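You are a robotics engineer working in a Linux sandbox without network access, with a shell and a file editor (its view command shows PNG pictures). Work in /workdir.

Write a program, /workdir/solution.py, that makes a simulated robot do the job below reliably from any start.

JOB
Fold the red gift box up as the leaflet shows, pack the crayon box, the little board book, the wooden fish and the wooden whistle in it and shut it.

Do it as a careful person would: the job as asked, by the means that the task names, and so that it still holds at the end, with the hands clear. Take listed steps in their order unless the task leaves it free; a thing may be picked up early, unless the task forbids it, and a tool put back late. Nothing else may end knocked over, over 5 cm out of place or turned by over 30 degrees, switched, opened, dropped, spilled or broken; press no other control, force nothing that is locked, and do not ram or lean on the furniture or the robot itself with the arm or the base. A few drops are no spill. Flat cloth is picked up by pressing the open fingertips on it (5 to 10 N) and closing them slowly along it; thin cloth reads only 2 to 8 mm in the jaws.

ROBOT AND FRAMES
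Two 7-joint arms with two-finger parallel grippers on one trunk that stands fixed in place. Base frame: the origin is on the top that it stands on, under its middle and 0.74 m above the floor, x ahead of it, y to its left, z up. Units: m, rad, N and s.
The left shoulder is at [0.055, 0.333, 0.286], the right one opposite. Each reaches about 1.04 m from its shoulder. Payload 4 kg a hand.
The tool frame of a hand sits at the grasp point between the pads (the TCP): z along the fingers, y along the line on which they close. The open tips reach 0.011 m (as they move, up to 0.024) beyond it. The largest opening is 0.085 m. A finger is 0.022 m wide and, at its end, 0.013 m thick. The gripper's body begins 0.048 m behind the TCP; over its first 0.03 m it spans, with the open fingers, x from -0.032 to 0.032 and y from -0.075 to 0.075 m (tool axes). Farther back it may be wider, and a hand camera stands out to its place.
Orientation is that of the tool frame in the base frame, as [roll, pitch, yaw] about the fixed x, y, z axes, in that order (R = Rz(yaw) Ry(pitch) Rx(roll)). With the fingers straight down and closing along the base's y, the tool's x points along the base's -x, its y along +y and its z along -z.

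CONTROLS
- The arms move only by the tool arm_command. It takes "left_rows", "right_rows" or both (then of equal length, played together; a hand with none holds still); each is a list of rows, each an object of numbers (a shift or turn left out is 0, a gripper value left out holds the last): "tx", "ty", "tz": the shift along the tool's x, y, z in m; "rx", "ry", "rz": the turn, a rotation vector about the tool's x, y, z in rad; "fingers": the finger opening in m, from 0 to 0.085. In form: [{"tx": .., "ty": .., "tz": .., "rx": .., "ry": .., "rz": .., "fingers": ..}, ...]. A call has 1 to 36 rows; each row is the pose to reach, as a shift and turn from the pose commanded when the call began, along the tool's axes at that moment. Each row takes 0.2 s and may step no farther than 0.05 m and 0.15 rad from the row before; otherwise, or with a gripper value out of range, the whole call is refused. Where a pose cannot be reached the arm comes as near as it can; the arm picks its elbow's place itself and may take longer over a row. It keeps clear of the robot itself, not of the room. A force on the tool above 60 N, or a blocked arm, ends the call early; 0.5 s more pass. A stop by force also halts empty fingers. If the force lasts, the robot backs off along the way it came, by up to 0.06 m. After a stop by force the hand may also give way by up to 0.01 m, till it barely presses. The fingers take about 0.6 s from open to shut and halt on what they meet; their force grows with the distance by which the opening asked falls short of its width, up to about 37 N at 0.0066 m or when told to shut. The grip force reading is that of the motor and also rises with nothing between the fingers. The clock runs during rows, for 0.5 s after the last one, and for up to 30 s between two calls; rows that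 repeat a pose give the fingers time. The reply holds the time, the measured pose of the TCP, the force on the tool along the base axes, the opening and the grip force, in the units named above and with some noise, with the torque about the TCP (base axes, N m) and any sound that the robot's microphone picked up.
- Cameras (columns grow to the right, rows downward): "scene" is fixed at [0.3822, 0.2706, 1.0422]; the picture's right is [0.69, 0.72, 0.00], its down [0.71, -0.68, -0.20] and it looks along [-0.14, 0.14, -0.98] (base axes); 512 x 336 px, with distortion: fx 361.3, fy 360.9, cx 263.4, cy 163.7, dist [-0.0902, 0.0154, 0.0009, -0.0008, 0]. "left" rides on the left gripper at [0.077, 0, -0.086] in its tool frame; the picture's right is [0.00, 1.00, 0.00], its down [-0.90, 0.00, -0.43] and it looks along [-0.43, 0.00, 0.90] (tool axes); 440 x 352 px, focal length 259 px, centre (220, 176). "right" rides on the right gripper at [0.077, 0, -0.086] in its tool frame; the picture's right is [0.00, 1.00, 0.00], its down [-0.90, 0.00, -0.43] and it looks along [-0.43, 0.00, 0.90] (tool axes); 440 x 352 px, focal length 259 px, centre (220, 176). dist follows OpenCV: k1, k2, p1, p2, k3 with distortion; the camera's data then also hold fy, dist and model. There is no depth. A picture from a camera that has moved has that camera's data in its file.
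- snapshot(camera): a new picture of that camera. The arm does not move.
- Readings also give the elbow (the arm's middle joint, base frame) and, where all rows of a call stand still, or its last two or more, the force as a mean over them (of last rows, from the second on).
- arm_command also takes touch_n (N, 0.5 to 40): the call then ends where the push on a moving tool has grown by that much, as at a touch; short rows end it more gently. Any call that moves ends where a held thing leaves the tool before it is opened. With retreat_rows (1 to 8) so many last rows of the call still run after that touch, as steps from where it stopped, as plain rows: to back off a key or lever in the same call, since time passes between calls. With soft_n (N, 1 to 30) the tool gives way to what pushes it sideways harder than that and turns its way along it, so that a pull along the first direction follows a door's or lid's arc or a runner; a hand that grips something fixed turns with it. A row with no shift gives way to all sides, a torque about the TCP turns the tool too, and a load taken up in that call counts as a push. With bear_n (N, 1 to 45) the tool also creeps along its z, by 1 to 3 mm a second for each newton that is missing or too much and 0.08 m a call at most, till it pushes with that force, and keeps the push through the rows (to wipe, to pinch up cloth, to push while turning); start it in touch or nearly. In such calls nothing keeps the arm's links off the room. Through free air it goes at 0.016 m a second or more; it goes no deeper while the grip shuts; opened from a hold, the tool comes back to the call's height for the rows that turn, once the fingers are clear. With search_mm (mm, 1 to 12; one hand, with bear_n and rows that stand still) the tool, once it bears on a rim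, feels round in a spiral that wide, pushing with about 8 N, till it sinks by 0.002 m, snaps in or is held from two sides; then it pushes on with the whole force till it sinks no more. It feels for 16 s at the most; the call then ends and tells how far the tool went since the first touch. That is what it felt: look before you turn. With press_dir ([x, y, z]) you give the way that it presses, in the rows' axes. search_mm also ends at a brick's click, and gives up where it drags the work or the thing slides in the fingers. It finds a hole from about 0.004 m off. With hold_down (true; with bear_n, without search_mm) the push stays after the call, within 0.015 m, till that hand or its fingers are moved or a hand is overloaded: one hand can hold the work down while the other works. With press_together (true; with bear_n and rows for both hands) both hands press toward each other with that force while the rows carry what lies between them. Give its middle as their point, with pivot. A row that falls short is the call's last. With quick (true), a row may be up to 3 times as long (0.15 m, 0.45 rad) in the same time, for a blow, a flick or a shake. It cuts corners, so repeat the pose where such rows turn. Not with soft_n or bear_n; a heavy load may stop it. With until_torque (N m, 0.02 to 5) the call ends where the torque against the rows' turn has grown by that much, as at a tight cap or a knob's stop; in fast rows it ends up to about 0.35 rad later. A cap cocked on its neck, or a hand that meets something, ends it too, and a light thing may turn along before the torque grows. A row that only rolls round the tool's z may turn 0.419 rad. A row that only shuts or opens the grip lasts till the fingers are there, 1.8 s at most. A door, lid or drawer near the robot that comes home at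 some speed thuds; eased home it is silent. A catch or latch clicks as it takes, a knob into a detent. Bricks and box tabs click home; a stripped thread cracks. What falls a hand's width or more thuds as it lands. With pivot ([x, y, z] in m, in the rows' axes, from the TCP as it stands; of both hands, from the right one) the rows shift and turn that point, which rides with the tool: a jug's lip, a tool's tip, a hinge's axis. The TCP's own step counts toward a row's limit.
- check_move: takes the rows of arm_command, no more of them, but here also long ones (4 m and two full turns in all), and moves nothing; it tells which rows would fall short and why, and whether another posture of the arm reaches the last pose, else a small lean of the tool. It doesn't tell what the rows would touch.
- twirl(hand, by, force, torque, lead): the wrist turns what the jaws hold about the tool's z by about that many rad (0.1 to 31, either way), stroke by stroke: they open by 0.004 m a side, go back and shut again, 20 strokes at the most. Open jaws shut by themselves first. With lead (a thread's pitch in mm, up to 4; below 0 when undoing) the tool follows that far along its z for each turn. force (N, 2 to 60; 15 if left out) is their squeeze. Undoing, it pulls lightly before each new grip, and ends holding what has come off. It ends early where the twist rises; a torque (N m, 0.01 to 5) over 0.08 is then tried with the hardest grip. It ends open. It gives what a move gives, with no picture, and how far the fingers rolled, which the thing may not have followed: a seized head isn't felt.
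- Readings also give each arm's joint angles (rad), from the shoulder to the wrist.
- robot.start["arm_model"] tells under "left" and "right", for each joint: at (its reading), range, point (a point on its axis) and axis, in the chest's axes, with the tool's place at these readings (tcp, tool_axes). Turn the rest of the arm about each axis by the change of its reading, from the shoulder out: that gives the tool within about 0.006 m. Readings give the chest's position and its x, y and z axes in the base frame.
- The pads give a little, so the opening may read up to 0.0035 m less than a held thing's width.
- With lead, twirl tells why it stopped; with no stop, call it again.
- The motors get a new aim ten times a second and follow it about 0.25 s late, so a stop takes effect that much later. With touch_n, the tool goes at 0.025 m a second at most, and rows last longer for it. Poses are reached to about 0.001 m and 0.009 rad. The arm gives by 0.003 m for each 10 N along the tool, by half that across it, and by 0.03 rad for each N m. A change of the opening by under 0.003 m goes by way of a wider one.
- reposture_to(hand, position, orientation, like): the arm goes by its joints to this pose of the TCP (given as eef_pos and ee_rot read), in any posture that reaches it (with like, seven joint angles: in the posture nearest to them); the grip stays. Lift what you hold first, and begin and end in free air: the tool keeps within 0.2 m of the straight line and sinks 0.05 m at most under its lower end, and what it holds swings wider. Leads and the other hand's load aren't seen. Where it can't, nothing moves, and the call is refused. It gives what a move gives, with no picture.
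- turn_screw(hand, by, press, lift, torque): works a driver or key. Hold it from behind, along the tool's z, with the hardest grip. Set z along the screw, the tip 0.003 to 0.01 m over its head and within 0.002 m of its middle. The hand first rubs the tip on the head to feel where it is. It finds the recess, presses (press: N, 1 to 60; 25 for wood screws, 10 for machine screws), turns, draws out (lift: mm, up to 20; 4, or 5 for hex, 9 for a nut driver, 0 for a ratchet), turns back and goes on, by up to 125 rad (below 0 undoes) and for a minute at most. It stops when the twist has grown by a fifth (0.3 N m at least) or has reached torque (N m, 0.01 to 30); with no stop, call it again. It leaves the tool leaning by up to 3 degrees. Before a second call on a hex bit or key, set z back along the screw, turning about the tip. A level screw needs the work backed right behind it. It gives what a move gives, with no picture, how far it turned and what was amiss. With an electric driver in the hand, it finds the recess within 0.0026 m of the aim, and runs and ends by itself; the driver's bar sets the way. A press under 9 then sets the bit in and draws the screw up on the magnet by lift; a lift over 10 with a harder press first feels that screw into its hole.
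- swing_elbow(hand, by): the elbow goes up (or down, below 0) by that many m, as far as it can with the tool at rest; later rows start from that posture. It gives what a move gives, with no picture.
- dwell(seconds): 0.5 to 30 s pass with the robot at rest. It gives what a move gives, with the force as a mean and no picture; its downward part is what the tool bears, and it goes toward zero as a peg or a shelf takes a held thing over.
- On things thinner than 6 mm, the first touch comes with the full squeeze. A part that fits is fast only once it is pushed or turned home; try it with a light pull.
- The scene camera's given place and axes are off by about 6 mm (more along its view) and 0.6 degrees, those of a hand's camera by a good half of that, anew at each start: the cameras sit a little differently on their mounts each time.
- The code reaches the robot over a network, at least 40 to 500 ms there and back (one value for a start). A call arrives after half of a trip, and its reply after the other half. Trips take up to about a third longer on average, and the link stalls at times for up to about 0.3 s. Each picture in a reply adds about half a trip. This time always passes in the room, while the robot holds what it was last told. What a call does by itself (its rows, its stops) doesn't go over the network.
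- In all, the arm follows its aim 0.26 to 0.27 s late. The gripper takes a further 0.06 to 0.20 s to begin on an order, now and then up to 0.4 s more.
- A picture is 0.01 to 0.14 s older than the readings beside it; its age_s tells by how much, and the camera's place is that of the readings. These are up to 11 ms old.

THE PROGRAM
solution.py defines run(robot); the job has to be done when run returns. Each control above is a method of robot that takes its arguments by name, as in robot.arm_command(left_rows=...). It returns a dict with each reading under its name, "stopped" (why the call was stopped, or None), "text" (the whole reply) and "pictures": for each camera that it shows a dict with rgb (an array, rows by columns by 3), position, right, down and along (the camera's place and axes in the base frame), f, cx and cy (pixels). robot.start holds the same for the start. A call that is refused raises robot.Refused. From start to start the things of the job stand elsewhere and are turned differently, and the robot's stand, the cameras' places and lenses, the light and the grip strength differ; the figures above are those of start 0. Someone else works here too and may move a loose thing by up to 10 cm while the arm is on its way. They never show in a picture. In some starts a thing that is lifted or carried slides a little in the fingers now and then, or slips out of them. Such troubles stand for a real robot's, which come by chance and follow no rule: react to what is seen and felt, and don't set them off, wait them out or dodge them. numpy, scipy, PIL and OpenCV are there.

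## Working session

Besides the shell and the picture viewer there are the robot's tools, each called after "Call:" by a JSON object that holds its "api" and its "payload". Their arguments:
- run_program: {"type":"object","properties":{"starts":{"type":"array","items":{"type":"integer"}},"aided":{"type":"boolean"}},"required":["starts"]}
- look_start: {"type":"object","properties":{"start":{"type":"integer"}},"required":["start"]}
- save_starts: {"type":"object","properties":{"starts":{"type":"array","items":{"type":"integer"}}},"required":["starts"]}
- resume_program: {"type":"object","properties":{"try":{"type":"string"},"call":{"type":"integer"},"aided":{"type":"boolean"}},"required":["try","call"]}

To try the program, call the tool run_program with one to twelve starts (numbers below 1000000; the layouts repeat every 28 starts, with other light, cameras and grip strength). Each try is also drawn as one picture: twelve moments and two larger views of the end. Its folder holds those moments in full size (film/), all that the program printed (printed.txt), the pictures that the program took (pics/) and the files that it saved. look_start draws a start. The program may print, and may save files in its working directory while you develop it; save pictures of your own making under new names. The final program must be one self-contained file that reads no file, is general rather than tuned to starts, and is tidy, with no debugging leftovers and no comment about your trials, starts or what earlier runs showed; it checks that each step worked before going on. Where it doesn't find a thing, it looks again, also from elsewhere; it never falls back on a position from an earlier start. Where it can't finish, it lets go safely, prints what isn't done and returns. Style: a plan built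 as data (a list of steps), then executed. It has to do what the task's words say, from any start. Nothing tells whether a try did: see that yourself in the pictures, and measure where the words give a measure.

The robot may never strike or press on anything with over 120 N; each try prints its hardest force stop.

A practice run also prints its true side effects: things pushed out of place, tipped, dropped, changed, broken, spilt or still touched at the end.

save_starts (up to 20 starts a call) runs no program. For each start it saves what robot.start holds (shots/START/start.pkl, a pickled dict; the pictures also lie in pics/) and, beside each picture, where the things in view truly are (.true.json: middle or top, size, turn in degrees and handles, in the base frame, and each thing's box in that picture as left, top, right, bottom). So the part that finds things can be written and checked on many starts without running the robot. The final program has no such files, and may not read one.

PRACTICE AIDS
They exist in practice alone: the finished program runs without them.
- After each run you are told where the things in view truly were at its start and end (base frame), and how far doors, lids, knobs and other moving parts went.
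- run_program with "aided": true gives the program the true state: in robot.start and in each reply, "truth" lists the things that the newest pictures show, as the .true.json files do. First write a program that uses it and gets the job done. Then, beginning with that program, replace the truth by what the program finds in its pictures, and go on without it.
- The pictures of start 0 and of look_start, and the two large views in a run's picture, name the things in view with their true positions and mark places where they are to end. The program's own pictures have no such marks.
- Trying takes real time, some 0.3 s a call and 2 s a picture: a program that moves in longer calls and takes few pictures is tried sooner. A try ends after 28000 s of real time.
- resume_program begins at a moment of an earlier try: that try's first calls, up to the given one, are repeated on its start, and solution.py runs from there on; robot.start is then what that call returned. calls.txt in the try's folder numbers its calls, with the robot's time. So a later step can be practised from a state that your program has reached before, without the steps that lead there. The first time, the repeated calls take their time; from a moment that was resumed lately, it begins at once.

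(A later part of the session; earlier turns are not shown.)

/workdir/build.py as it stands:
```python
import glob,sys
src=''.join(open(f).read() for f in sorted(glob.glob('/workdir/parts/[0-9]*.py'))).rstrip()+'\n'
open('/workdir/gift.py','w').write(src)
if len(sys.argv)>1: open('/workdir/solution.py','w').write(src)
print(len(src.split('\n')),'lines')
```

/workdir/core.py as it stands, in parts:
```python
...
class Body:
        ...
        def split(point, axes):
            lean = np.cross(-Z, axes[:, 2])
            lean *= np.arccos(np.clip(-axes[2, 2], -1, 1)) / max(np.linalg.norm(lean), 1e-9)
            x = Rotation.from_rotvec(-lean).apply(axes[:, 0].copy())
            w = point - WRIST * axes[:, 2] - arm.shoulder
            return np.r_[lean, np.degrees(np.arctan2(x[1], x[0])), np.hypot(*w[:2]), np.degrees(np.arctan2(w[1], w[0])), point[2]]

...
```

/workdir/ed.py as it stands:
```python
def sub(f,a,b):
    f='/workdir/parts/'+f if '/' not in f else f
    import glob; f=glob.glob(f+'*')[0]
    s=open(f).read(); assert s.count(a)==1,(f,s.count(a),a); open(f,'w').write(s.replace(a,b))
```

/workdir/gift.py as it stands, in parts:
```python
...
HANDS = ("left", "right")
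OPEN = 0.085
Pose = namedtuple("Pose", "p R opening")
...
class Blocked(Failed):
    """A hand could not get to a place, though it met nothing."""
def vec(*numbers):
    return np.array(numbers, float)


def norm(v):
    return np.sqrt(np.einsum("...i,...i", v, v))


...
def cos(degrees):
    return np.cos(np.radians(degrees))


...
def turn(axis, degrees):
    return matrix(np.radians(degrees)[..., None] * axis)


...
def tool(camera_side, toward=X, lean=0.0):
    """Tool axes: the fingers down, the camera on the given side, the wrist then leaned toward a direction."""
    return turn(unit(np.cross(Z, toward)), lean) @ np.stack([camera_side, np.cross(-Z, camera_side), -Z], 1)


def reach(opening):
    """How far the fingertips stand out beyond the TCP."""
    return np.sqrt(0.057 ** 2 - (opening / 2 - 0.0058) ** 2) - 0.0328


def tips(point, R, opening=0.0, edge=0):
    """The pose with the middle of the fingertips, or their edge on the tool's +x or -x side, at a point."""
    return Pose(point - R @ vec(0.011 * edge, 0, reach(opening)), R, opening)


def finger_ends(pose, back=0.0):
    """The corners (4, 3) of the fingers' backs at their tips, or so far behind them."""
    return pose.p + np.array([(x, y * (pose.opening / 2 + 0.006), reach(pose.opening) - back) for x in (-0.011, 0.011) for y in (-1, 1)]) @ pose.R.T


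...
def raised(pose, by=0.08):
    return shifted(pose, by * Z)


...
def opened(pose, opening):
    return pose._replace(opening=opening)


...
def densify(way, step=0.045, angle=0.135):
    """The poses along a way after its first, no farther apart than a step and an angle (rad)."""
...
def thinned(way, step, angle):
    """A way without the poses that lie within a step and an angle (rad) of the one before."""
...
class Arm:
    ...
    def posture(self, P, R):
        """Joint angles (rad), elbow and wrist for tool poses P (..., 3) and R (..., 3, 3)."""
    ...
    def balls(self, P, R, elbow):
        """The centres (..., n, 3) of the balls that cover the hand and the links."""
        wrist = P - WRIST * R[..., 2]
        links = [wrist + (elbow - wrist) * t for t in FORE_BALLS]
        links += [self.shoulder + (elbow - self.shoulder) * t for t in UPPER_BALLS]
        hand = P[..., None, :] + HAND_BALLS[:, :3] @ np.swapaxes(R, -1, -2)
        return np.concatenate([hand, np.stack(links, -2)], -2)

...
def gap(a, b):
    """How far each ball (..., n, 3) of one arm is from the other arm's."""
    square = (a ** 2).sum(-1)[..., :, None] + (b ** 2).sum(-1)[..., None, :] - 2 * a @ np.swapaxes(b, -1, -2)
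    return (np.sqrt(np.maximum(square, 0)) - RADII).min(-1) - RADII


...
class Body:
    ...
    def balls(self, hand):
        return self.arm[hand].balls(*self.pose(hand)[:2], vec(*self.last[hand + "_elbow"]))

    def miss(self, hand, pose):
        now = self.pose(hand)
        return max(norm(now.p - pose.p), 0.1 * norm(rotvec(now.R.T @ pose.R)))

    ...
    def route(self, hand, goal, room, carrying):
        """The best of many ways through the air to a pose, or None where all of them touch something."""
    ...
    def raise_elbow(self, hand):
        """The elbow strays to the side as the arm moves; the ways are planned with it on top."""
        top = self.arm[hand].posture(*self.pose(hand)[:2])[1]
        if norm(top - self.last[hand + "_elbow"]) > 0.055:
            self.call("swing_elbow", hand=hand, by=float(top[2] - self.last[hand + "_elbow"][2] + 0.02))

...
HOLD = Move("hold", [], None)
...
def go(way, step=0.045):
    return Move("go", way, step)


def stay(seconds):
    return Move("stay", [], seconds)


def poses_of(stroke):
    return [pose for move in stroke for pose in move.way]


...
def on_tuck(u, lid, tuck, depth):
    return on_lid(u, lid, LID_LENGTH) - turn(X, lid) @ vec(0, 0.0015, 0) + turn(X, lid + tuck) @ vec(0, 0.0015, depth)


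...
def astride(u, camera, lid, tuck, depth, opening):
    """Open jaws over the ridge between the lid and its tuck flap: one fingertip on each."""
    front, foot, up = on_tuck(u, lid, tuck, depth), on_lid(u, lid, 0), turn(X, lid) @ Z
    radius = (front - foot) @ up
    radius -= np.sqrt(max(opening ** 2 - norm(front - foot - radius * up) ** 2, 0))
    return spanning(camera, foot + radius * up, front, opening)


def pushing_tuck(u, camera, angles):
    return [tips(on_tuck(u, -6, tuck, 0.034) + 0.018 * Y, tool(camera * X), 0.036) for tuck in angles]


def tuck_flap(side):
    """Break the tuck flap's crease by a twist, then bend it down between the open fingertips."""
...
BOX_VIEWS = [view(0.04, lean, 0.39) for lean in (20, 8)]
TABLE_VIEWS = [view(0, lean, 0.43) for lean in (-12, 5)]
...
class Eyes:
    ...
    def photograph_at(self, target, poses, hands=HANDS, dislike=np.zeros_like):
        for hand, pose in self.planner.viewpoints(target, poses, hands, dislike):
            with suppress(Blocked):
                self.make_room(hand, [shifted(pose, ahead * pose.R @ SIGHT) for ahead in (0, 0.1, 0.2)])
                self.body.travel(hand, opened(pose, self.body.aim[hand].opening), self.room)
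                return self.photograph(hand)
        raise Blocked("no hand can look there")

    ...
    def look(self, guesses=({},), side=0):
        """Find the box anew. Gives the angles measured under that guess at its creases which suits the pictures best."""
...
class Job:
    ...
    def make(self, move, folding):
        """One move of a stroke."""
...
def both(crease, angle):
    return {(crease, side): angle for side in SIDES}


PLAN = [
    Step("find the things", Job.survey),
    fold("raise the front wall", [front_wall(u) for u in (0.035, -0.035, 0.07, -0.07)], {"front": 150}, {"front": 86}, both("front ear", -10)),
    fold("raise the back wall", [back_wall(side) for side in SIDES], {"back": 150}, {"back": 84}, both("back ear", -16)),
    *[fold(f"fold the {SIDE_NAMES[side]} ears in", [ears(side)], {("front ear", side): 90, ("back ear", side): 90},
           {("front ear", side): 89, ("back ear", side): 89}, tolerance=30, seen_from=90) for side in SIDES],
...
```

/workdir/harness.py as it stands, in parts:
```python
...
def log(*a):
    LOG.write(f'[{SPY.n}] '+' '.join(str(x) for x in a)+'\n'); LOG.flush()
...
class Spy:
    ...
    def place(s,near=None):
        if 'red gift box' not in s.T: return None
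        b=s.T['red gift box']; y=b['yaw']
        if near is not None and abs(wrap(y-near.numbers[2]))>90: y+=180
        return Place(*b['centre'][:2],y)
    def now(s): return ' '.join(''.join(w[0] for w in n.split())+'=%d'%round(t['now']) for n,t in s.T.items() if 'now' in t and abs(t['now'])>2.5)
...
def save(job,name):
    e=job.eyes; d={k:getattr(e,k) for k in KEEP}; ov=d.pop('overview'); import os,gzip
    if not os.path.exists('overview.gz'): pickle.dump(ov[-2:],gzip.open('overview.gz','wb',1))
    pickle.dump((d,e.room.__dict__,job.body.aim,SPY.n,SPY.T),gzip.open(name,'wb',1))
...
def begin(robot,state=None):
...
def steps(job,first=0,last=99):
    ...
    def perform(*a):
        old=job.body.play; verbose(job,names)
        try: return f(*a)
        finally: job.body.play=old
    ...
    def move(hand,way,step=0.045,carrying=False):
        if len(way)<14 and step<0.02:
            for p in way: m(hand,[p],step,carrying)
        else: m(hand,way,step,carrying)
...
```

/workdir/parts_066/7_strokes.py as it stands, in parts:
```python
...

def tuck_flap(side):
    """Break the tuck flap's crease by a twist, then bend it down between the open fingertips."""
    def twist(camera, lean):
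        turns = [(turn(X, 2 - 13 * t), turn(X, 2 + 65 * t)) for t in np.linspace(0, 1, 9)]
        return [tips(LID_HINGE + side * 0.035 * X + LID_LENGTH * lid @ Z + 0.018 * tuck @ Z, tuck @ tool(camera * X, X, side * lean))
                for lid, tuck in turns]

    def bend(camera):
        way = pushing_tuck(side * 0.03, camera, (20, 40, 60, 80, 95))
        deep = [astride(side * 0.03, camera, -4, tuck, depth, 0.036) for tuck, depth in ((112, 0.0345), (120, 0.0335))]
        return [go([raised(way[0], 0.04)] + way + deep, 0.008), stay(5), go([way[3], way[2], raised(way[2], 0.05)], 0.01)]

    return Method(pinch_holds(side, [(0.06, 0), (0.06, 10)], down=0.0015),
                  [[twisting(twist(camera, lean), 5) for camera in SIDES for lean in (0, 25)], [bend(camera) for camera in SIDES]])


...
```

```bash
cd /workdir; grep -h SHORT runs/06[0-7]*/log.txt | grep -v "joint 1 at" | sed 's/\[[0-9]*\] *//' | cut -c1-220 | sort | uniq -c | sort -rn | head -12; sed -n 553,580p runs/067_start73/calls.txt | awk '{printf "%s:%.1f:%s  ", $1,$2-p,substr($4,1,5); p=$2} END {print ""}'; grep -n dwell runs/066_start87/calls.txt | tail -2; n=$(grep -n dwell runs/066_start87/calls.txt | tail -1 | cut -d: -f1); sed -n $((n-18)),$((n+8))p runs/066_start87/calls.txt | awk '{printf "%s:%.1f:%s  ", $1,$2-p,substr($4,1,5); p=$2} END {print ""}'; sed -n '/STEP 1 /,/END 1 /p;/STEP 5 /,/END 5 /p' runs/067_start87/log.txt | grep -v "fit q" | cut -c1-190
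```

```text
      2 SHORT right hand out of reach, approached as far as the arm can: row 2 (row 2: the arm would meet the robot's body; short by 0.004 m and 0.0 rad)
      1 SHORT right hand out of reach, approached as far as the arm can: row 4 (row 4: the arm would meet the robot's body; short by 0.006 m and 0.0 rad)
      1 SHORT right hand out of reach, approached as far as the arm can: row 3 (row 3: the arm would meet the robot's body; short by 0.004 m and 0.0 rad)
      1 SHORT right hand out of reach, approached as far as the arm can: row 3 (row 3: the arm would meet the other arm; short by 0.036 m and 0.07 rad)
      1 SHORT right hand out of reach, approached as far as the arm can: row 2 (row 2: the arm would meet the robot's body; short by 0.007 m and 0.0 rad)
      1 SHORT right hand out of reach, approached as far as the arm can: row 2 (row 2: the arm would meet the robot's body; short by 0.005 m and 0.0 rad)
      1 SHORT right hand out of reach, approached as far as the arm can: row 1 (row 1: the arm would meet the other arm; short by 0.036 m and 0.07 rad)
      1 SHORT left hand out of reach, approached as far as the arm can: row 9 (row 9: joint 1, 7 at its end (1 is at the shoulder); short by 0.002 m and 0.14 rad)
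      1 SHORT left hand out of reach, approached as far as the arm can: row 3 (row 3: joint 6, 7 at its end (1 is at the shoulder); short by 0.001 m and 0.14 rad)
      1 SHORT left hand out of reach, approached as far as the arm can: row 2 (row 2: the arm would meet the robot's body; short by 0.032 m and 0.052 rad)
      1 SHORT left hand out of reach, approached as far as the arm can: row 1 (row 1: the arm would meet the robot's body; short by 0.039 m and 0.07 rad)
      1 SHORT left hand out of reach, approached as far as the arm can: row 1 (row 1: the arm would meet the robot's body; short by 0.038 m and 0.07 rad)
553:1679.2:swing  554:0.8:arm_c  555:0.2:snaps  556:1.7:arm_c  557:2.6:arm_c  558:1.3:arm_c  559:0.9:arm_c  560:3.4:arm_c  561:1.2:arm_c  562:1.3:arm_c  563:4.1:arm_c  564:2.1:arm_c  565:1.4:arm_c  566:1.1:arm_c  567:6.7:arm_c  568:4.5:arm_c  569:5.6:dwell  570:3.1:arm_c  571:5.9:arm_c  572:0.8:arm_c  573:1.1:arm_c  574:1.5:arm_c  575:1.1:swing  576:6.2:arm_c  577:2.1:arm_c  578:0.2:snaps  579:6.0:arm_c  580:0.2:snaps  
572:572 1943.8 s dwell
617:617 2097.9 s dwell
599:2044.0:arm_c  600:0.4:snaps  601:7.2:arm_c  602:7.3:arm_c  603:0.5:snaps  604:2.1:arm_c  605:3.2:arm_c  606:1.7:arm_c  607:1.2:arm_c  608:2.6:arm_c  609:1.6:arm_c  610:1.6:arm_c  611:4.4:arm_c  612:2.4:arm_c  613:1.7:arm_c  614:1.4:arm_c  615:3.8:arm_c  616:4.8:arm_c  617:6.0:dwell  618:3.4:arm_c  619:4.3:arm_c  620:1.2:arm_c  621:1.6:arm_c  622:1.5:arm_c  623:6.6:arm_c  624:2.5:arm_c  625:0.5:snaps  
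[37] STEP 1 raise the front wall
[37]   destination 1.01 right 10 -> [ 0.2581  0.0701 60.0984] (5s)
[47]    STOP stopped in row 2 (right hand): the held thing left the tool; the commanded pose is now the measured one
[53]   look [ 0.26   0.252 59.062] err(u,v,yaw) 0.7 0.7 0.1 |  | T  
[53]   destination 1.01 right 8 -> [ 0.2598  0.0769 59.0616] (5s)
[64]    STOP stopped in row 2 (right hand): the held thing left the tool; the commanded pose is now the measured one
[73]   look [ 0.261  0.201 57.074] err(u,v,yaw) 1.0 0.2 0.1 |  | T  
[73]   destination 1.02 right 6 -> [ 0.2614  0.0759 57.0742] 
[86]   look [ 0.264  0.146 53.476] err(u,v,yaw) 0.4 0.3 0.5 |  | T  
[86]   destination 1.00 right 5 -> [ 0.239   0.0465 53.4764] 
[95]    STOP stopped in row 2 (right hand): the held thing left the tool; the commanded pose is now the measured one
[102]   look [ 0.24   0.089 50.498] err(u,v,yaw) 0.6 0.7 0.5 |  | T  
[102]   bring_box [ 0.2399  0.0889 50.498 ] left cost 1.05 lying 0.00 (32s)
[108]   check_box q=1.00 d=[-0.4  0.2] -0.2 err(u,v,yaw) 0.6 0.7 0.5 
[122]   wait 25 fw=144 rfe=-20 
[125]    STOP stopped in row 3 (right hand): the held thing left the tool; the commanded pose is now the measured one
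[132]   look [ 0.237  0.088 50.268] err(u,v,yaw) -0.5 -0.5 0.3 | lfe=12 | T lfe=-8 fw=86 rfe=-8 
[132] END 1 True cpu 36 pics 25 t 424
[247] STEP 5 roll the right wall over its ears and lock it
[247]   destination 1.24 left 5 -> [ 0.3355  0.3593 40.5964] (34s)
[250]   check_box q=1.00 d=[0.7 0.1] 0.1 err(u,v,yaw) 0.2 0.5 -0.4 
[253]   nip left 0.0030 
[261]   look [ 0.336  0.36  40.401] err(u,v,yaw) -0.2 0.4 0.4 |  | T  
[261]   bring_box [ 0.3356  0.3602 40.4013] left cost 0.99 lying 0.24 (36s)
[266]   check_box q=0.97 d=[-0.3 -0.6] -0.2 err(u,v,yaw) -0.2 0.4 0.4 
[269]   nip right 0.0030 
[287]   wait 3 fw=90 bw=87 row=89 rwt=85 riw=81 
[289]    SOUND heard: click, click
[302]   look [ 0.336  0.36  40.046] err(u,v,yaw) -0.4 -0.3 0.0 | rt=42 ri=48 | T rbe=90 rwt=82 riw=97 
[302] PRINT Could not roll the right wall over its ears and lock it: the card did not lock
[306]   look [ 0.336  0.36  40.034] err(u,v,yaw) -0.5 -0.3 0.0 |  | T  
[306] END 5 True cpu 44 pics 51 t 1049
```

```bash
cd /workdir; cat > mont.py <<'E'
import sys,glob
from PIL import Image
f=sorted(glob.glob(f'/workdir/runs/{sys.argv[1]}/pics/*.png'),key=lambda n:int(n.split('/')[-1].split('_')[0]))
a,b=int(sys.argv[2]),int(sys.argv[3]); f=f[a:b or None]
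print([n.split('/')[-1] for n in f])
W=Image.new('RGB',(440*4,352*((len(f)+3)//4)))
for k,n in enumerate(f): W.paste(Image.open(n),(440*(k%4),352*(k//4)))
W.save('/workdir/v/a.png')
E
awk '$1>=599 && /snap/' runs/066_start87/calls.txt | tr '\n' ' '; python mont.py 066_start87 -15 -7
```

```text
600 2044.4 s snapshot 603 2059.4 s snapshot 625 2119.5 s snapshot 627 2126.7 s snapshot 628 2130.2 s snapshot 630 2137.1 s snapshot 634 2153.2 s snapshot 650 2189.5 s snapshot 652 2196.7 s snapshot 657 2219.1 s snapshot 673 2259.3 s snapshot 675 2266.4 s snapshot 678 2280.2 s snapshot ['645_right.png', '656_left.png', '658_left.png', '662_right.png', '684_left.png', '686_left.png', '687_left.png', '689_left.png']
```

View /workdir/v/a.png

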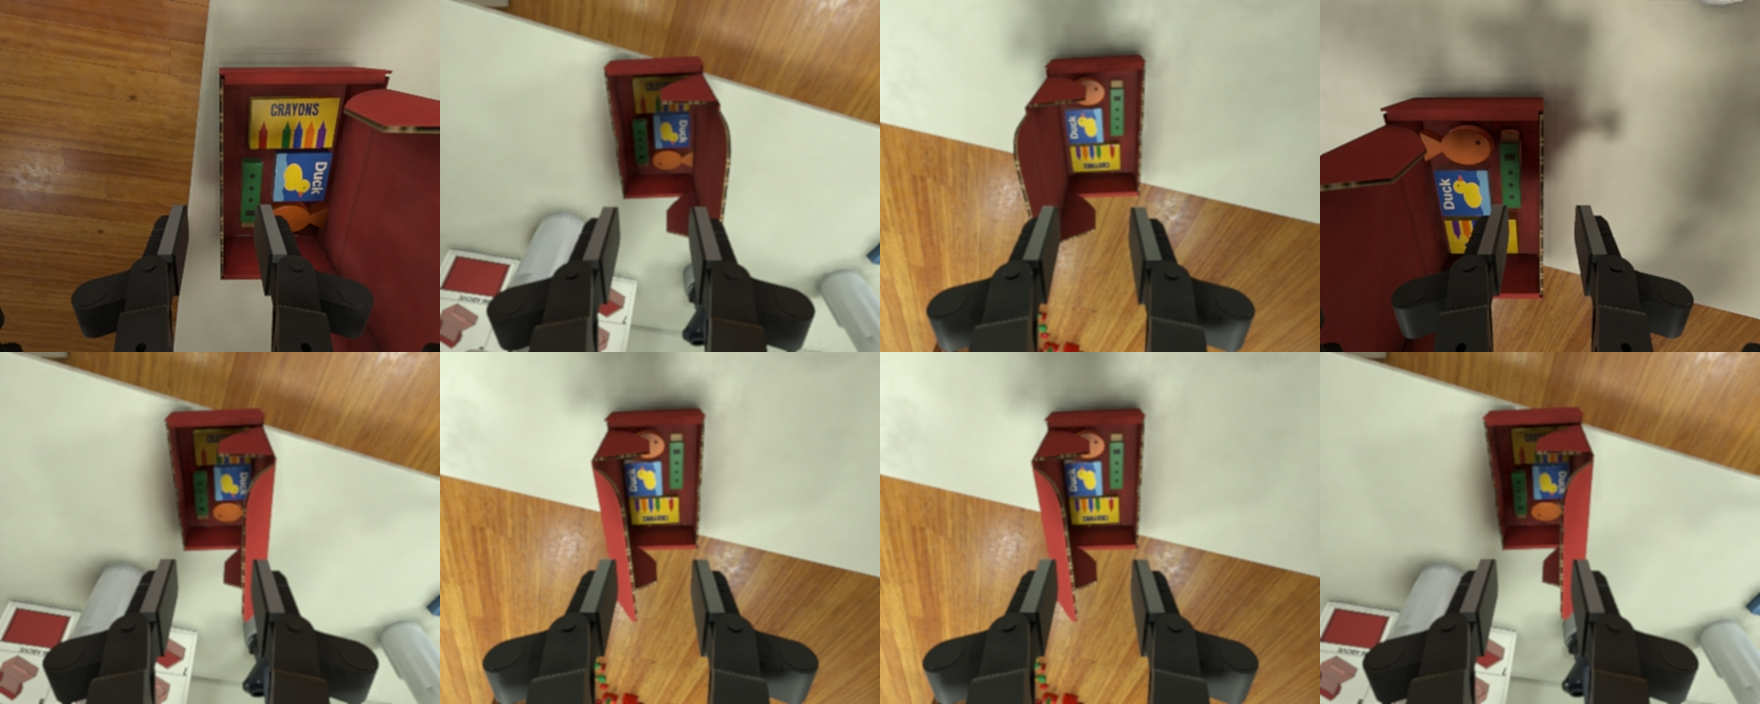

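```bash
cd /workdir; cat ed.py; python - <<'E'
from ed import sub
sub('3','''        self.limit = np.array(model["range"])[:, 1]
''','''        self.limit = np.array(model["range"])[:, 1]
        self.senses = np.where(np.arange(7) % 2, 1.0, np.sign(model["axis"][0][2]))
''')
sub('4','''            if stopped:
                todo = part''','''            if "out of reach" in self.last["text"] and self.miss(hand, part[-1]) > 0.003:
                raise Blocked(f"the {hand} hand fell short of its way")
            if stopped:
                todo = part''')
sub('4','''        """The elbow strays to the side as the arm moves; the ways are planned with it on top."""
        top = self.arm[hand].posture(*self.pose(hand)[:2])[1]
        if norm(top - self.last[hand + "_elbow"]) > 0.055:
            self.call("swing_elbow", hand=hand, by=float(top[2] - self.last[hand + "_elbow"][2] + 0.02))
''','''        """The ways are planned with the elbow on top and the upper arm untwisted, but both stray as the arm moves."""
        pose = self.pose(hand)
        joints, top, _ = self.arm[hand].posture(pose.p, pose.R)
        if norm(top - self.last[hand + "_elbow"]) > 0.055:
            self.call("swing_elbow", hand=hand, by=float(top[2] - self.last[hand + "_elbow"][2] + 0.02))
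        if abs(self.last[hand + "_joint angles"][2]) > 1.7 and pose.p[2] > 0.27:
            with suppress(Failed):
                self.call("reposture_to", hand=hand, position=pose.p.tolist(), orientation=list(self.last[hand + "_ee_rot"]),
                          like=(joints * self.arm[hand].senses).tolist())
            self.aim[hand] = opened(self.pose(hand), self.aim[hand].opening)
''')
sub('4','''        if self.miss(hand, goal) > 0.004:
            self.raise_elbow(hand)
            way = self.route(hand, goal, room, carrying) or self.route(hand, goal, room, carrying)
            if way is None:
                raise Blocked(f"no free way for the {hand} hand")
            self.move(hand, thinned(way, 0.025, 0.09)[1:], carrying=carrying)
            self.raise_elbow(hand)
        if self.miss(hand, goal) > 0.003 or self.aim[hand].opening != goal.opening:
            self.move(hand, [goal], carrying=carrying)
        if self.miss(hand, goal) > 0.005:
            raise Blocked(f"the {hand} hand did not get to its place")
''','''        for _ in range(3):
            if self.miss(hand, goal) > 0.012:
                self.raise_elbow(hand)
                way = self.route(hand, goal, room, carrying)
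                with suppress(Blocked):
                    if way:
                        self.move(hand, thinned(way, 0.025, 0.09)[1:], carrying=carrying)
                        self.raise_elbow(hand)
        if self.miss(hand, goal) > 0.012:
            raise Blocked(f"no free way for the {hand} hand")
        if self.miss(hand, goal) > 0.003 or self.aim[hand].opening != goal.opening:
            self.move(hand, [goal], carrying=carrying)
''')
sub('9a','''            self.body.move(hand, [Pose(vec(p[0], p[1], max(p[2], 0.34)), R, OPEN)])
''','''            self.body.move(hand, [Pose(vec(p[0], p[1], max(p[2], 0.34)), R, OPEN)])
            self.body.raise_elbow(hand)
''')
sub('9a','''                self.body.move(hand, [start._replace(R=turn(Z, goal - roll) @ start.R)])
''','''                with suppress(Blocked):
                    self.body.move(hand, [start._replace(R=turn(Z, goal - roll) @ start.R)])
''')
sub('9a','''            near.append(self.photograph_at(self.place.p, BOX_VIEWS + TABLE_VIEWS, [hand], lambda a: sum(cos(a - side) for side in sides)))
''','''            with suppress(Blocked):
                near.append(self.photograph_at(self.place.p, BOX_VIEWS + TABLE_VIEWS, [hand], lambda a: sum(cos(a - side) for side in sides)))
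''')
E
python build.py
cat > solution.py <<'E'
import sys; sys.path.insert(0,'/workdir')
from harness import *
def run(robot):
    job,spy=begin(robot,'067_start73/state_13.pkl'); e=job.eyes
    e.look(); log(spy.now())
    f=job.planner.folding
    def folding(places,methods):
        c,ch=f(places,methods); return c*0.01+20*norm((places-(0.249,0.065,-95))*(1,1,0.003)),ch
    job.planner.folding=folding
    cl=job.body.call
    def call(name,**k):
        r=cl(name,**k); b=job.body
        if name=='arm_command': log('   gap %.3f'%gap(b.balls('right'),b.balls('left')).min(),'stray',[round(float(norm(b.arm[h].posture(*b.pose(h)[:2])[1]-b.last[h+'_elbow'])),3) for h in HANDS])
        return r
    job.body.call=call
    G.ATTEMPTS=1
    steps(job,14,14)
E
```

```text
def sub(f,a,b):
    f='/workdir/parts/'+f if '/' not in f else f
    import glob; f=glob.glob(f+'*')[0]
    s=open(f).read(); assert s.count(a)==1,(f,s.count(a),a); open(f,'w').write(s.replace(a,b))
1922 lines
```

Call:
{"api": "resume_program", "payload": {"try": "067_start73", "call": 580, "aided": true}}

```text
start 73: the program ran to its end; ended at 1860 s after 32 calls; force stops 0; side effects: gift box lid is still touched; picture: runs/070_start73/film.png
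truly, at the start (base frame, m): red gift box middle [0.25, 0.256, 0.002], turned 121.0 degrees; crayon box middle [0.337, 0.764, 0.009], turned -121.0 degrees; red gift box inside top [0.246, 0.254, 0.003], turned 121.0 degrees; little board book middle [0.231, 0.801, 0.009], turned 173.0 degrees; wooden fish middle [0.186, 0.618, 0.009], turned 161.0 degrees; wooden whistle middle [0.281, 0.525, 0.009], turned 70.0 degrees; red gift box left inner wall middle [0.349, 0.09, 0.002], turned to 0.0 degrees (shut 90.0, open 0.0); red gift box left wall top middle [0.332, 0.118, 0.002], turned to 0.0 degrees (shut 90.0, open 0.0); red gift box left outer wall middle [0.315, 0.146, 0.002], turned to -0.0 degrees (shut 90.0, open 0.0); red gift box left front ear middle [0.387, 0.196, 0.002], turned to -0.0 degrees (shut 90.0, open 0.0); red gift box left back ear middle [0.237, 0.107, 0.002], turned to 0.0 degrees (shut 90.0, open 0.0); red gift box left lid wing middle [0.154, 0.072, 0.002], turned to 0.0 degrees (shut 90.0, open 0.0); red gift box front wall middle [0.325, 0.301, 0.002], turned to 0.0 degrees (shut 90.0, open 0.0); red gift box back wall middle [0.173, 0.21, 0.002], turned to -0.0 degrees (shut 90.0, open 0.0); red gift box lid middle [0.099, 0.166, 0.002], turned to -0.0 degrees (shut 90.0, open 0.0); red gift box tuck flap middle [0.027, 0.123, 0.002], turned to -0.0 degrees (shut 90.0, open 0.0)
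truly, at the end (base frame, m): red gift box middle [0.179, 0.086, 0.002], turned -96.0 degrees; crayon box middle [0.189, 0.136, 0.012], turned -6.0 degrees; red gift box inside top [0.183, 0.086, 0.003], turned -96.0 degrees; little board book middle [0.209, 0.08, 0.012], turned -96.0 degrees; wooden fish middle [0.197, 0.03, 0.012], turned -8.0 degrees; wooden whistle middle [0.154, 0.057, 0.012], turned 84.0 degrees; red gift box tuck flap middle [0.192, 0.085, 0.19], turned to 36.0 degrees (shut 90.0, open 0.0); red gift box lid middle [0.224, 0.081, 0.117], turned to 11.1 degrees (shut 90.0, open 0.0); red gift box right lid wing middle [0.195, 0.0, 0.113], turned to 98.4 degrees (shut 90.0, open 0.0); red gift box left lid wing middle [0.211, 0.169, 0.113], turned to 93.8 degrees (shut 90.0, open 0.0); red gift box back wall middle [0.237, 0.08, 0.031], turned to 91.3 degrees (shut 90.0, open 0.0); red gift box right wall top middle [0.17, -0.009, 0.061], turned to 80.3 degrees (shut 90.0, open 0.0); red gift box left wall top middle [0.188, 0.181, 0.061], turned to 80.9 degrees (shut 90.0, open 0.0); red gift box right inner wall middle [0.17, -0.005, 0.033], turned to 98.9 degrees (shut 90.0, open 0.0); red gift box left inner wall middle [0.188, 0.177, 0.033], turned to 98.3 degrees (shut 90.0, open 0.0); red gift box right outer wall middle [0.169, -0.012, 0.031], turned to 89.6 degrees (shut 90.0, open 0.0)
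truly, parts that move: red gift box left inner wall turns from 90 (shut) to 0 (open) degrees: 0 at the start, 0 to 109 on the way, 98.3 at the end; red gift box left wall top turns from 90 (shut) to 0 (open) degrees: 0 at the start, 0 to 89.3 on the way, 80.9 at the end; red gift box left outer wall turns from 90 (shut) to 0 (open) degrees: -0 at the start, -0.1 to 90.4 on the way, 89.6 at the end; red gift box left front ear turns from 90 (shut) to 0 (open) degrees: -0 at the start, -25 to 154.9 on the way, 89.5 at the end; red gift box left back ear turns from 90 (shut) to 0 (open) degrees: 0 at the start, -27.8 to 146.7 on the way, 89.5 at the end; red gift box left lid wing turns from 90 (shut) to 0 (open) degrees: 0 at the start, 0 to 158.2 on the way, 93.8 at the end; red gift box front wall turns from 90 (shut) to 0 (open) degrees: 0 at the start, 0 to 145.3 on the way, 89.8 at the end; red gift box back wall turns from 90 (shut) to 0 (open) degrees: -0 at the start, -0 to 148 on the way, 91.3 at the end
Could not shut the lid: the right hand fell short of its way
Letting go: the right hand fell short of its way
FAILED at 14 shut the lid
```

```bash
cd /workdir; ./lg 1 "fit q"; tail -16 runs/070_start73/trace.txt
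```

```text
== /workdir/runs/070_start73
[584] look [ 0.33 0.102 -165.328] e 0.1 -0.0 -0.3 | t=65 | T liw=98 lwt=81 low=90 lfe=90 lbe=90 llw=94 fw=90 bw=91 tf=32 rfe=90 row=90 rwt=80 rbe=90 rlw=98 riw=99 
[584] liw=98 lwt=81 low=90 lfe=90 lbe=90 llw=94 fw=90 bw=91 tf=32 rfe=90 row=90 rwt=80 rbe=90 rlw=98 riw=99
[584] STEP 14 shut the lid
[584] destination 0.28 right 8 -> [ 0.2549 0.077 -95.3276] (16s)
[585] gap 0.433 stray [0.021, 0.003]
[586] gap 0.127 stray [0.022, 0.008]
[587] gap 0.125 stray [0.022, 0.005]
[588] check_box q=0.93 d=[-0.3 3. ] 0.1 e 0.1 -0.0 -0.3 
[589] gap 0.135 stray [0.022, 0.007]
[590] gap 0.149 stray [0.022, 0.005]
[591] gap 0.148 stray [0.022, 0.006]
[591] nip right 0.0035 
[592] gap 0.186 stray [0.022, 0.053]
[593] gap 0.185 stray [0.022, 0.053]
[594] gap 0.185 stray [0.022, 0.051]
[595] gap 0.157 stray [0.022, 0.05]
[596] gap 0.322 stray [0.022, 0.007]
[597] gap 0.320 stray [0.022, 0.002]
[599] gap 0.120 stray [0.01, 0.002]
[600] look [ 0.254 0.077 -95.377] e 0.6 -0.8 -0.4 | t=63 | T 
[600] bring_box [ 0.2542 0.0775 -95.377 ] right cost 0.28 lying 0.00 (19s)
[601] gap 0.277 stray [0.075, 0.002]
[603] gap 0.084 stray [0.075, 0.047]
[604] gap 0.103 stray [0.075, 0.044]
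[606] gap -0.004 stray [0.046, 0.044]
[607] gap -0.006 stray [0.03, 0.044]
[608] SHORT right hand out of reach, approached as far as the arm can: row 2 (row 2: the arm would meet the other arm; short by 0.009 m and 0.087 rad)
[608] gap -0.012 stray [0.03, 0.046]
[608] PRINT Could not shut the lid: the right hand fell short of its way
[609] gap -0.012 stray [0.03, 0.046]
[610] SHORT right hand out of reach, approached as far as the arm can: row 2 (row 2: the arm would meet the other arm; short by 0.007 m and 0.0 rad)
[610] gap -0.014 stray [0.03, 0.208]
[610] PRINT Letting go: the right hand fell short of its way
[611] gap -0.014 stray [0.03, 0.208]
[612] gap 0.006 stray [0.024, 0.208]
[612] END 14 False cpu 20 pics 5 t 1860
[593] r 35 -60 34 o2.8 F(-1 1 1) Fo(0 0 -1)   1.9 1.1 -0.3
[594] r 35 -60 34 o33.9 F(1 0 1) Fo(0 0 0)   1.0 -0.0 -0.3
[595] r 34 -58 146 o33.9 F(0 -1 -1) Fo(0 -1 -1)   1.0 -0.0 -0.3
[596] r 124 10 276 o33.9 F(0 0 0) Fo(-1 0 0)   1.0 -0.0 -0.3
[597] r 122 11 278 o33.9 F(0 -1 0) Fo(0 0 0)   1.0 -0.0 -0.3
[599] l -69 -7 295 o36.1 F(0 2 0) Fo(-1 0 0)   1.0 -0.0 -0.3
[601] l -255 21 318 o36.1 F(0 0 0) Fo(0 1 0)   0.6 -0.8 -0.4
[603] r -2 67 235 o35.9 F(1 1 0) Fo(0 1 -1)   0.6 -0.8 -0.4
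[604] r -0 7 144 o35.9 F(-1 1 3) Fo(0 0 0) l=21 tf=45  2.2 49.5 -0.4
[606] l -2 130 57 o60.0 F(0 0 0) Fo(-1 1 2)   2.2 49.5 -0.4
[607] l 1 69 39 o60.0 F(1 0 1) Fo(-1 1 3)   2.2 49.5 -0.4
[608] r 1 5 140 o41.9 F(1 1 3) Fo(1 0 -1) tf=41  2.0 52.5 -0.4
[609] r 1 5 144 o61.9 F(-1 0 0) Fo(0 -1 0) l=15 tf=39  0.6 75.6 0.6
[610] r 1 4 165 o61.9 F(0 0 0) Fo(0 0 0) l=11 tf=36  0.6 75.6 0.6
[611] l 1 73 43 o80.1 F(0 0 0) Fo(0 1 0)   0.6 75.6 0.6
[612] l -1 138 121 o80.1 F(1 0 0) Fo(0 0 0)   0.6 75.6 0.6
```

```bash
cd /workdir; cat > dev_tuck.py <<'E'
import sys; sys.path.insert(0,'/workdir')
from harness import *
def go_bend(robot,make,state='067_start73/state_13.pkl'):
    job,spy=begin(robot,state); e=job.eyes; b=job.body
    e.angles['tuck']=36
    ch=job.planner.folding(e.place.numbers[None],G.PLAN[13].methods)[1][0]
    w=poses_of(ch.strokes[1])[1]; u=w.p[0]; camera=int(np.sign(w.R[0,0])); log(ch.worker,u,camera)
    stroke=make(u,camera)
    mk=job.make
    def make_fine(move,f):
        if move.verb=='go' and move.amount<0.02:
            for p in densify(move.way,0.006): mk(go([p],move.amount),f)
        else: mk(move,f)
    job.make=make_fine
    job.perform(ch._replace(strokes=[stroke]),{})
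    return job,spy
E
cat > solution.py <<'E'
import sys; sys.path.insert(0,'/workdir')
from dev_tuck import *
def bend(u,camera):
    way = pushing_tuck(u, camera, (20, 40, 60, 80, 95))
    deep = [astride(u, camera, -4, tuck, depth, 0.036) for tuck, depth in ((112, 0.0345), (120, 0.0335))]
    return [go([raised(way[0], 0.04),way[0]]),go(way + deep, 0.008), stay(5), go([way[3], way[2], raised(way[2], 0.05)], 0.02)]
def run(robot):
    go_bend(robot,bend)
E
```

```text
(no output)
```

Call:
{"api": "resume_program", "payload": {"try": "067_start73", "call": 580, "aided": true}}

```text
start 73: the program ran to its end; ended at 1818 s after 30 calls; force stops 0; side effects: none; picture: runs/071_start73/film.png
truly, at the start (base frame, m): red gift box middle [0.25, 0.256, 0.002], turned 121.0 degrees; crayon box middle [0.337, 0.764, 0.009], turned -121.0 degrees; red gift box inside top [0.246, 0.254, 0.003], turned 121.0 degrees; little board book middle [0.231, 0.801, 0.009], turned 173.0 degrees; wooden fish middle [0.186, 0.618, 0.009], turned 161.0 degrees; wooden whistle middle [0.281, 0.525, 0.009], turned 70.0 degrees; red gift box left inner wall middle [0.349, 0.09, 0.002], turned to 0.0 degrees (shut 90.0, open 0.0); red gift box left wall top middle [0.332, 0.118, 0.002], turned to 0.0 degrees (shut 90.0, open 0.0); red gift box left outer wall middle [0.315, 0.146, 0.002], turned to -0.0 degrees (shut 90.0, open 0.0); red gift box left front ear middle [0.387, 0.196, 0.002], turned to -0.0 degrees (shut 90.0, open 0.0); red gift box left back ear middle [0.237, 0.107, 0.002], turned to 0.0 degrees (shut 90.0, open 0.0); red gift box left lid wing middle [0.154, 0.072, 0.002], turned to 0.0 degrees (shut 90.0, open 0.0); red gift box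 front wall middle [0.325, 0.301, 0.002], turned to 0.0 degrees (shut 90.0, open 0.0); red gift box back wall middle [0.173, 0.21, 0.002], turned to -0.0 degrees (shut 90.0, open 0.0); red gift box lid middle [0.099, 0.166, 0.002], turned to -0.0 degrees (shut 90.0, open 0.0); red gift box tuck flap middle [0.027, 0.123, 0.002], turned to -0.0 degrees (shut 90.0, open 0.0)
truly, at the end (base frame, m): red gift box middle [0.331, 0.104, 0.002], turned -165.0 degrees; crayon box middle [0.381, 0.114, 0.012], turned -74.0 degrees; red gift box inside top [0.332, 0.101, 0.003], turned -165.0 degrees; little board book middle [0.336, 0.077, 0.012], turned -164.0 degrees; wooden fish middle [0.286, 0.069, 0.012], turned -76.0 degrees; wooden whistle middle [0.294, 0.122, 0.012], turned 16.0 degrees; red gift box right lid wing middle [0.259, 0.05, 0.118], turned to 98.4 degrees (shut 90.0, open 0.0); red gift box right wall top middle [0.24, 0.079, 0.061], turned to 80.3 degrees (shut 90.0, open 0.0); red gift box tuck flap middle [0.341, 0.067, 0.197], turned to 29.3 degrees (shut 90.0, open 0.0); red gift box right inner wall middle [0.243, 0.08, 0.033], turned to 98.9 degrees (shut 90.0, open 0.0); red gift box right outer wall middle [0.236, 0.078, 0.031], turned to 89.6 degrees (shut 90.0, open 0.0); red gift box lid middle [0.346, 0.051, 0.118], turned to 1.5 degrees (shut 90.0, open 0.0); red gift box front wall middle [0.316, 0.161, 0.031], turned to 90.6 degrees (shut 90.0, open 0.0); red gift box back wall middle [0.347, 0.048, 0.031], turned to 91.3 degrees (shut 90.0, open 0.0); red gift box left lid wing middle [0.423, 0.095, 0.118], turned to 93.9 degrees (shut 90.0, open 0.0); red gift box left wall top middle [0.423, 0.129, 0.061], turned to 80.9 degrees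 (shut 90.0, open 0.0)
truly, parts that move: red gift box left inner wall turns from 90 (shut) to 0 (open) degrees: 0 at the start, 0 to 98.3 on the way, 98.3 at the end; red gift box left wall top turns from 90 (shut) to 0 (open) degrees: 0 at the start, 0 to 80.9 on the way, 80.9 at the end; red gift box left outer wall turns from 90 (shut) to 0 (open) degrees: -0 at the start, -0 to -0 on the way, -0 at the end; red gift box left front ear turns from 90 (shut) to 0 (open) degrees: -0 at the start, -0 to 89.5 on the way, 89.5 at the end; red gift box left back ear turns from 90 (shut) to 0 (open) degrees: 0 at the start, 0 to 0 on the way, 0 at the end; red gift box left lid wing turns from 90 (shut) to 0 (open) degrees: 0 at the start, 0 to 93.9 on the way, 93.9 at the end; red gift box front wall turns from 90 (shut) to 0 (open) degrees: 0 at the start, 0 to 90.6 on the way, 90.6 at the end; red gift box back wall turns from 90 (shut) to 0 (open) degrees: -0 at the start, -0 to 91.3 on the way, 91.3 at the end
```

```bash
cd /workdir; cat $(ls -d runs/* | tail -1)/trace.txt | cut -c1-110
```

```text
[581] l -32 -225 317 o36.2 F(-1 0 0) Fo(0 1 0) liw=98 lwt=81 low=90 lfe=90 lbe=90 llw=94 fw=90 bw=91 l=2 tf=32
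[582] r 78 -57 140 o33.9 F(0 0 0) Fo(0 0 0)   0.8 -1.4 0.3
[583] r 78 -60 143 o33.9 F(0 0 0) Fo(-1 0 0)   0.8 -1.4 0.3
[585] r 68 -58 84 o33.9 F(0 1 0) Fo(0 0 0)   0.8 -1.4 0.3
[586] r 61 -60 36 o33.9 F(-1 0 0) Fo(-1 0 0)   0.8 -1.4 0.3
[587] r 61 -60 36 o3.4 F(0 0 0) Fo(0 0 -1)   1.1 -0.4 0.3
[588] r 61 -60 36 o2.8 F(2 1 6) Fo(0 0 -1)   1.4 0.6 0.3
[589] l -28 86 248 o36.2 F(0 0 1) Fo(2 0 6)   2.3 0.3 0.3
[590] l -30 86 206 o36.2 F(0 0 0) Fo(1 0 6)   2.3 0.3 0.3
[591] l -32 81 206 o36.2 F(0 0 1) Fo(2 0 5)   2.3 0.3 0.3
[592] l -29 75 203 o36.2 F(-1 0 1) Fo(1 1 6)   2.3 0.3 0.3
[593] l -31 70 199 o36.2 F(0 1 0) Fo(1 1 5)   2.3 0.3 0.3
[594] l -30 67 196 o36.2 F(0 1 -1) Fo(1 0 7)   2.3 0.3 0.3
[595] l -29 64 191 o36.2 F(1 0 1) Fo(1 1 5) l=4  2.3 0.3 0.3
[596] l -30 60 184 o36.2 F(-1 1 1) Fo(1 0 4) l=7 tf=34  2.3 0.3 0.3
[597] l -30 60 181 o36.2 F(1 1 1) Fo(2 0 5)   2.3 0.3 0.3
[598] l -30 59 177 o36.2 F(0 1 2) Fo(1 0 5) l=10  2.3 0.3 0.3
[599] l -31 58 172 o36.2 F(0 1 2) Fo(1 1 4) l=12  2.3 0.3 0.3
[600] l -31 56 167 o36.2 F(0 1 3) Fo(1 0 4) tf=32  2.3 0.3 0.3
[601] l -30 55 162 o35.6 F(0 2 2) Fo(1 0 6) l=14 tf=29  2.3 0.3 0.3
[602] l -30 54 157 o35.9 F(0 2 0) Fo(0 0 4)   2.6 1.2 -0.7
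[603] l -30 55 155 o35.9 F(0 2 1) Fo(2 -1 6)   2.6 1.2 -0.7
[604] l -29 54 151 o35.9 F(0 2 1) Fo(0 0 7) l=12  2.6 1.2 -0.7
[605] l -30 54 151 o35.9 F(0 1 1) Fo(0 0 6)   2.6 1.2 -0.7
[606] l -31 66 245 o35.9 F(0 0 0) Fo(0 -1 4) l=2  2.6 1.3 0.3
[607] l -163 -77 316 o35.9 F(0 0 0) Fo(-1 0 4)   2.6 1.3 0.3
[608] r 59 -59 35 o2.7 F(0 -1 3) Fo(1 -1 0)   2.6 1.3 0.3
[609] r 60 -59 35 o34.0 F(0 0 0) Fo(0 0 0)   2.3 0.3 0.3
[610] r 80 -60 145 o34.0 F(0 -1 0) Fo(0 1 0)   2.3 0.3 0.3
```

```bash
cd /workdir; python - <<'E'
from ed import sub
sub('7','''def pushing_tuck(u, camera, angles):
    return [tips(on_tuck(u, -6, tuck, 0.034) + 0.018 * Y, tool(camera * X), 0.036) for tuck in angles]
''','''def pushing_tuck(u, camera, first):
    """Open jaws push the tuck flap down from an angle, well ahead of the lid, which gives way, and then close round both."""
    way = [tips(on_tuck(u, 6, tuck, 0.028) + 0.03 * Y, tool(camera * X), 0.06) for tuck in range(first, 91, 20)]
    return [raised(way[0], 0.04), *way, *(astride(u, camera, *spot) for spot in ((3, 102, 0.03, 0.052), (0, 108, 0.032, 0.044), (-4, 112, 0.0345, 0.036)))]
''')
sub('7','''        way = pushing_tuck(side * 0.03, camera, (20, 40, 60, 80, 95))
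        deep = [astride(side * 0.03, camera, -4, tuck, depth, 0.036) for tuck, depth in ((112, 0.0345), (120, 0.0335))]
        return [go([raised(way[0], 0.04)] + way + deep, 0.008), stay(5), go([way[3], way[2], raised(way[2], 0.05)], 0.01)]
''','''        way = pushing_tuck(side * 0.03, camera, -30)
        return [go(way + [astride(side * 0.03, camera, -4, 120, 0.0335, 0.036)], 0.008), stay(5), go(way[:-6:-1] + [raised(way[-5], 0.05)], 0.01)]
''')
sub('7','''        take = pushing_tuck(0, camera, (60, 80, 95))
        take += [astride(0, camera, angle, 112, 0.0345, 0.036) for angle in (-4, 0, 12, 24)]
''','''        take = pushing_tuck(0, camera, 30) + [astride(0, camera, angle, 112, 0.0345, 0.036) for angle in (0, 12, 24)]
''')
sub('7','''[go([raised(take[0], 0.04)] + take, 0.008), HOLD''','''[go(take, 0.008), HOLD''')
E
python build.py; python - <<'E'
from gift import *
np.set_printoptions(precision=3,suppress=True)
for p in poses_of(tuck_flap(1).strokes[1][0]):
    e=finger_ends(p); t=p.p+p.R[:,2]*reach(p.opening); a,b=t+p.R[:,1]*p.opening/2,t-p.R[:,1]*p.opening/2
    print(a[1:],b[1:],p.opening,'lean %.0f'%np.degrees(np.arctan2(-p.R[1,2],-p.R[2,2])))
E
cat > solution.py <<'E'
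import sys; sys.path.insert(0,'/workdir')
from dev_tuck import *
def bend(u,camera):
    return tuck_flap(int(np.sign(u))).strokes[1][0 if camera==1 else 1]
def run(robot):
    go_bend(robot,bend)
E
```

```text
1922 lines
[0.063 0.239] [0.123 0.239] 0.06 lean -0
[0.063 0.199] [0.123 0.199] 0.06 lean -0
[0.054 0.202] [0.114 0.202] 0.06 lean -0
[0.044 0.201] [0.104 0.201] 0.06 lean -0
[0.035 0.197] [0.095 0.197] 0.06 lean -0
[0.028 0.191] [0.088 0.191] 0.06 lean -0
[0.023 0.182] [0.083 0.182] 0.06 lean -0
[0.022 0.172] [0.082 0.172] 0.06 lean -0
[0.027 0.168] [0.061 0.128] 0.052 lean 50
[0.032 0.166] [0.065 0.136] 0.044 lean 43
[0.038 0.165] [0.071 0.151] 0.036 lean 23
[0.04  0.161] [0.07  0.141] 0.036 lean 34
[0.038 0.165] [0.071 0.151] 0.036 lean 23
[0.032 0.166] [0.065 0.136] 0.044 lean 43
[0.027 0.168] [0.061 0.128] 0.052 lean 50
[0.022 0.172] [0.082 0.172] 0.06 lean -0
[0.023 0.182] [0.083 0.182] 0.06 lean -0
[0.023 0.232] [0.083 0.232] 0.06 lean -0
```

```bash
cd /workdir; python - <<'E'
from ed import sub
import re
s=open('parts/7_strokes.py').read()
a=s.index('def pushing_tuck'); b=s.index('def tuck_flap')
s=s[:a]+'''def pushing_tuck(u, camera):
    """The front fingertip presses the tuck flap down, far out since the lid gives way, and the jaws close round both."""
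    spots = [(0.078, 0.245, 0.06), (0.078, 0.206, 0.06), (0.05, 0.203, 0.06), (0.035, 0.197, 0.06), (0.028, 0.191, 0.06), (0.023, 0.182, 0.06),
             (0.022, 0.174, 0.056), (0.027, 0.169, 0.048), (0.034, 0.166, 0.04)]
    way = [tips(vec(u, v + opening / 2, z), tool(camera * X), opening) for v, z, opening in spots]
    return way + [astride(u, camera, -4, 112, 0.0345, 0.036)]


'''+s[b:]
open('parts/7_strokes.py','w').write(s)
sub('7','pushing_tuck(side * 0.03, camera, -30)','pushing_tuck(side * 0.03, camera)')
sub('7','go(way[:-6:-1] + [raised(way[-5], 0.05)], 0.01)','go([way[-1], way[-2], raised(way[-2], 0.07)], 0.01)')
sub('7','pushing_tuck(0, camera, 30)','pushing_tuck(0, camera)')
E
python build.py
```

```text
1924 lines
```

Call:
{"api": "resume_program", "payload": {"try": "067_start73", "call": 580, "aided": true}}

```text
start 73: the program ran to its end; ended at 1844 s after 58 calls; force stops 0; side effects: none; picture: runs/072_start73/film.png
truly, at the start (base frame, m): red gift box middle [0.25, 0.256, 0.002], turned 121.0 degrees; crayon box middle [0.337, 0.764, 0.009], turned -121.0 degrees; red gift box inside top [0.246, 0.254, 0.003], turned 121.0 degrees; little board book middle [0.231, 0.801, 0.009], turned 173.0 degrees; wooden fish middle [0.186, 0.618, 0.009], turned 161.0 degrees; wooden whistle middle [0.281, 0.525, 0.009], turned 70.0 degrees; red gift box left inner wall middle [0.349, 0.09, 0.002], turned to 0.0 degrees (shut 90.0, open 0.0); red gift box left wall top middle [0.332, 0.118, 0.002], turned to 0.0 degrees (shut 90.0, open 0.0); red gift box left outer wall middle [0.315, 0.146, 0.002], turned to -0.0 degrees (shut 90.0, open 0.0); red gift box left front ear middle [0.387, 0.196, 0.002], turned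 to -0.0 degrees (shut 90.0, open 0.0); red gift box left back ear middle [0.237, 0.107, 0.002], turned to 0.0 degrees (shut 90.0, open 0.0); red gift box left lid wing middle [0.154, 0.072, 0.002], turned to 0.0 degrees (shut 90.0, open 0.0); red gift box front wall middle [0.325, 0.301, 0.002], turned to 0.0 degrees (shut 90.0, open 0.0); red gift box back wall middle [0.173, 0.21, 0.002], turned to -0.0 degrees (shut 90.0, open 0.0); red gift box lid middle [0.099, 0.166, 0.002], turned to -0.0 degrees (shut 90.0, open 0.0); red gift box tuck flap middle [0.027, 0.123, 0.002], turned to -0.0 degrees (shut 90.0, open 0.0)
truly, at the end (base frame, m): red gift box middle [0.332, 0.105, 0.002], turned -164.0 degrees; crayon box middle [0.381, 0.115, 0.012], turned -74.0 degrees; red gift box inside top [0.333, 0.101, 0.003], turned -164.0 degrees; little board book middle [0.336, 0.078, 0.012], turned -164.0 degrees; wooden fish middle [0.286, 0.07, 0.012], turned -76.0 degrees; wooden whistle middle [0.295, 0.122, 0.012], turned 16.0 degrees; red gift box right lid wing middle [0.26, 0.05, 0.118], turned to 98.4 degrees (shut 90.0, open 0.0); red gift box right wall top middle [0.24, 0.079, 0.061], turned to 80.3 degrees (shut 90.0, open 0.0); red gift box tuck flap middle [0.342, 0.069, 0.196], turned to 32.9 degrees (shut 90.0, open 0.0); red gift box right inner wall middle [0.244, 0.08, 0.033], turned to 98.9 degrees (shut 90.0, open 0.0); red gift box right outer wall middle [0.237, 0.078, 0.031], turned to 89.6 degrees (shut 90.0, open 0.0); red gift box lid middle [0.346, 0.052, 0.118], turned to 1.5 degrees (shut 90.0, open 0.0); red gift box front wall middle [0.316, 0.161, 0.031], turned to 90.4 degrees (shut 90.0, open 0.0); red gift box back wall middle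 [0.347, 0.049, 0.031], turned to 91.3 degrees (shut 90.0, open 0.0); red gift box left lid wing middle [0.423, 0.096, 0.118], turned to 93.9 degrees (shut 90.0, open 0.0); red gift box left wall top middle [0.423, 0.13, 0.061], turned to 80.9 degrees (shut 90.0, open 0.0)
truly, parts that move: red gift box left inner wall turns from 90 (shut) to 0 (open) degrees: 0 at the start, 0 to 98.3 on the way, 98.3 at the end; red gift box left wall top turns from 90 (shut) to 0 (open) degrees: 0 at the start, 0 to 80.9 on the way, 80.9 at the end; red gift box left outer wall turns from 90 (shut) to 0 (open) degrees: -0 at the start, -0 to -0 on the way, -0 at the end; red gift box left front ear turns from 90 (shut) to 0 (open) degrees: -0 at the start, -0 to 89.5 on the way, 89.5 at the end; red gift box left back ear turns from 90 (shut) to 0 (open) degrees: 0 at the start, 0 to 0 on the way, 0 at the end; red gift box left lid wing turns from 90 (shut) to 0 (open) degrees: 0 at the start, 0 to 93.9 on the way, 93.9 at the end; red gift box front wall turns from 90 (shut) to 0 (open) degrees: 0 at the start, 0 to 91.3 on the way, 90.4 at the end; red gift box back wall turns from 90 (shut) to 0 (open) degrees: -0 at the start, -0 to 91.3 on the way, 91.3 at the end
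```

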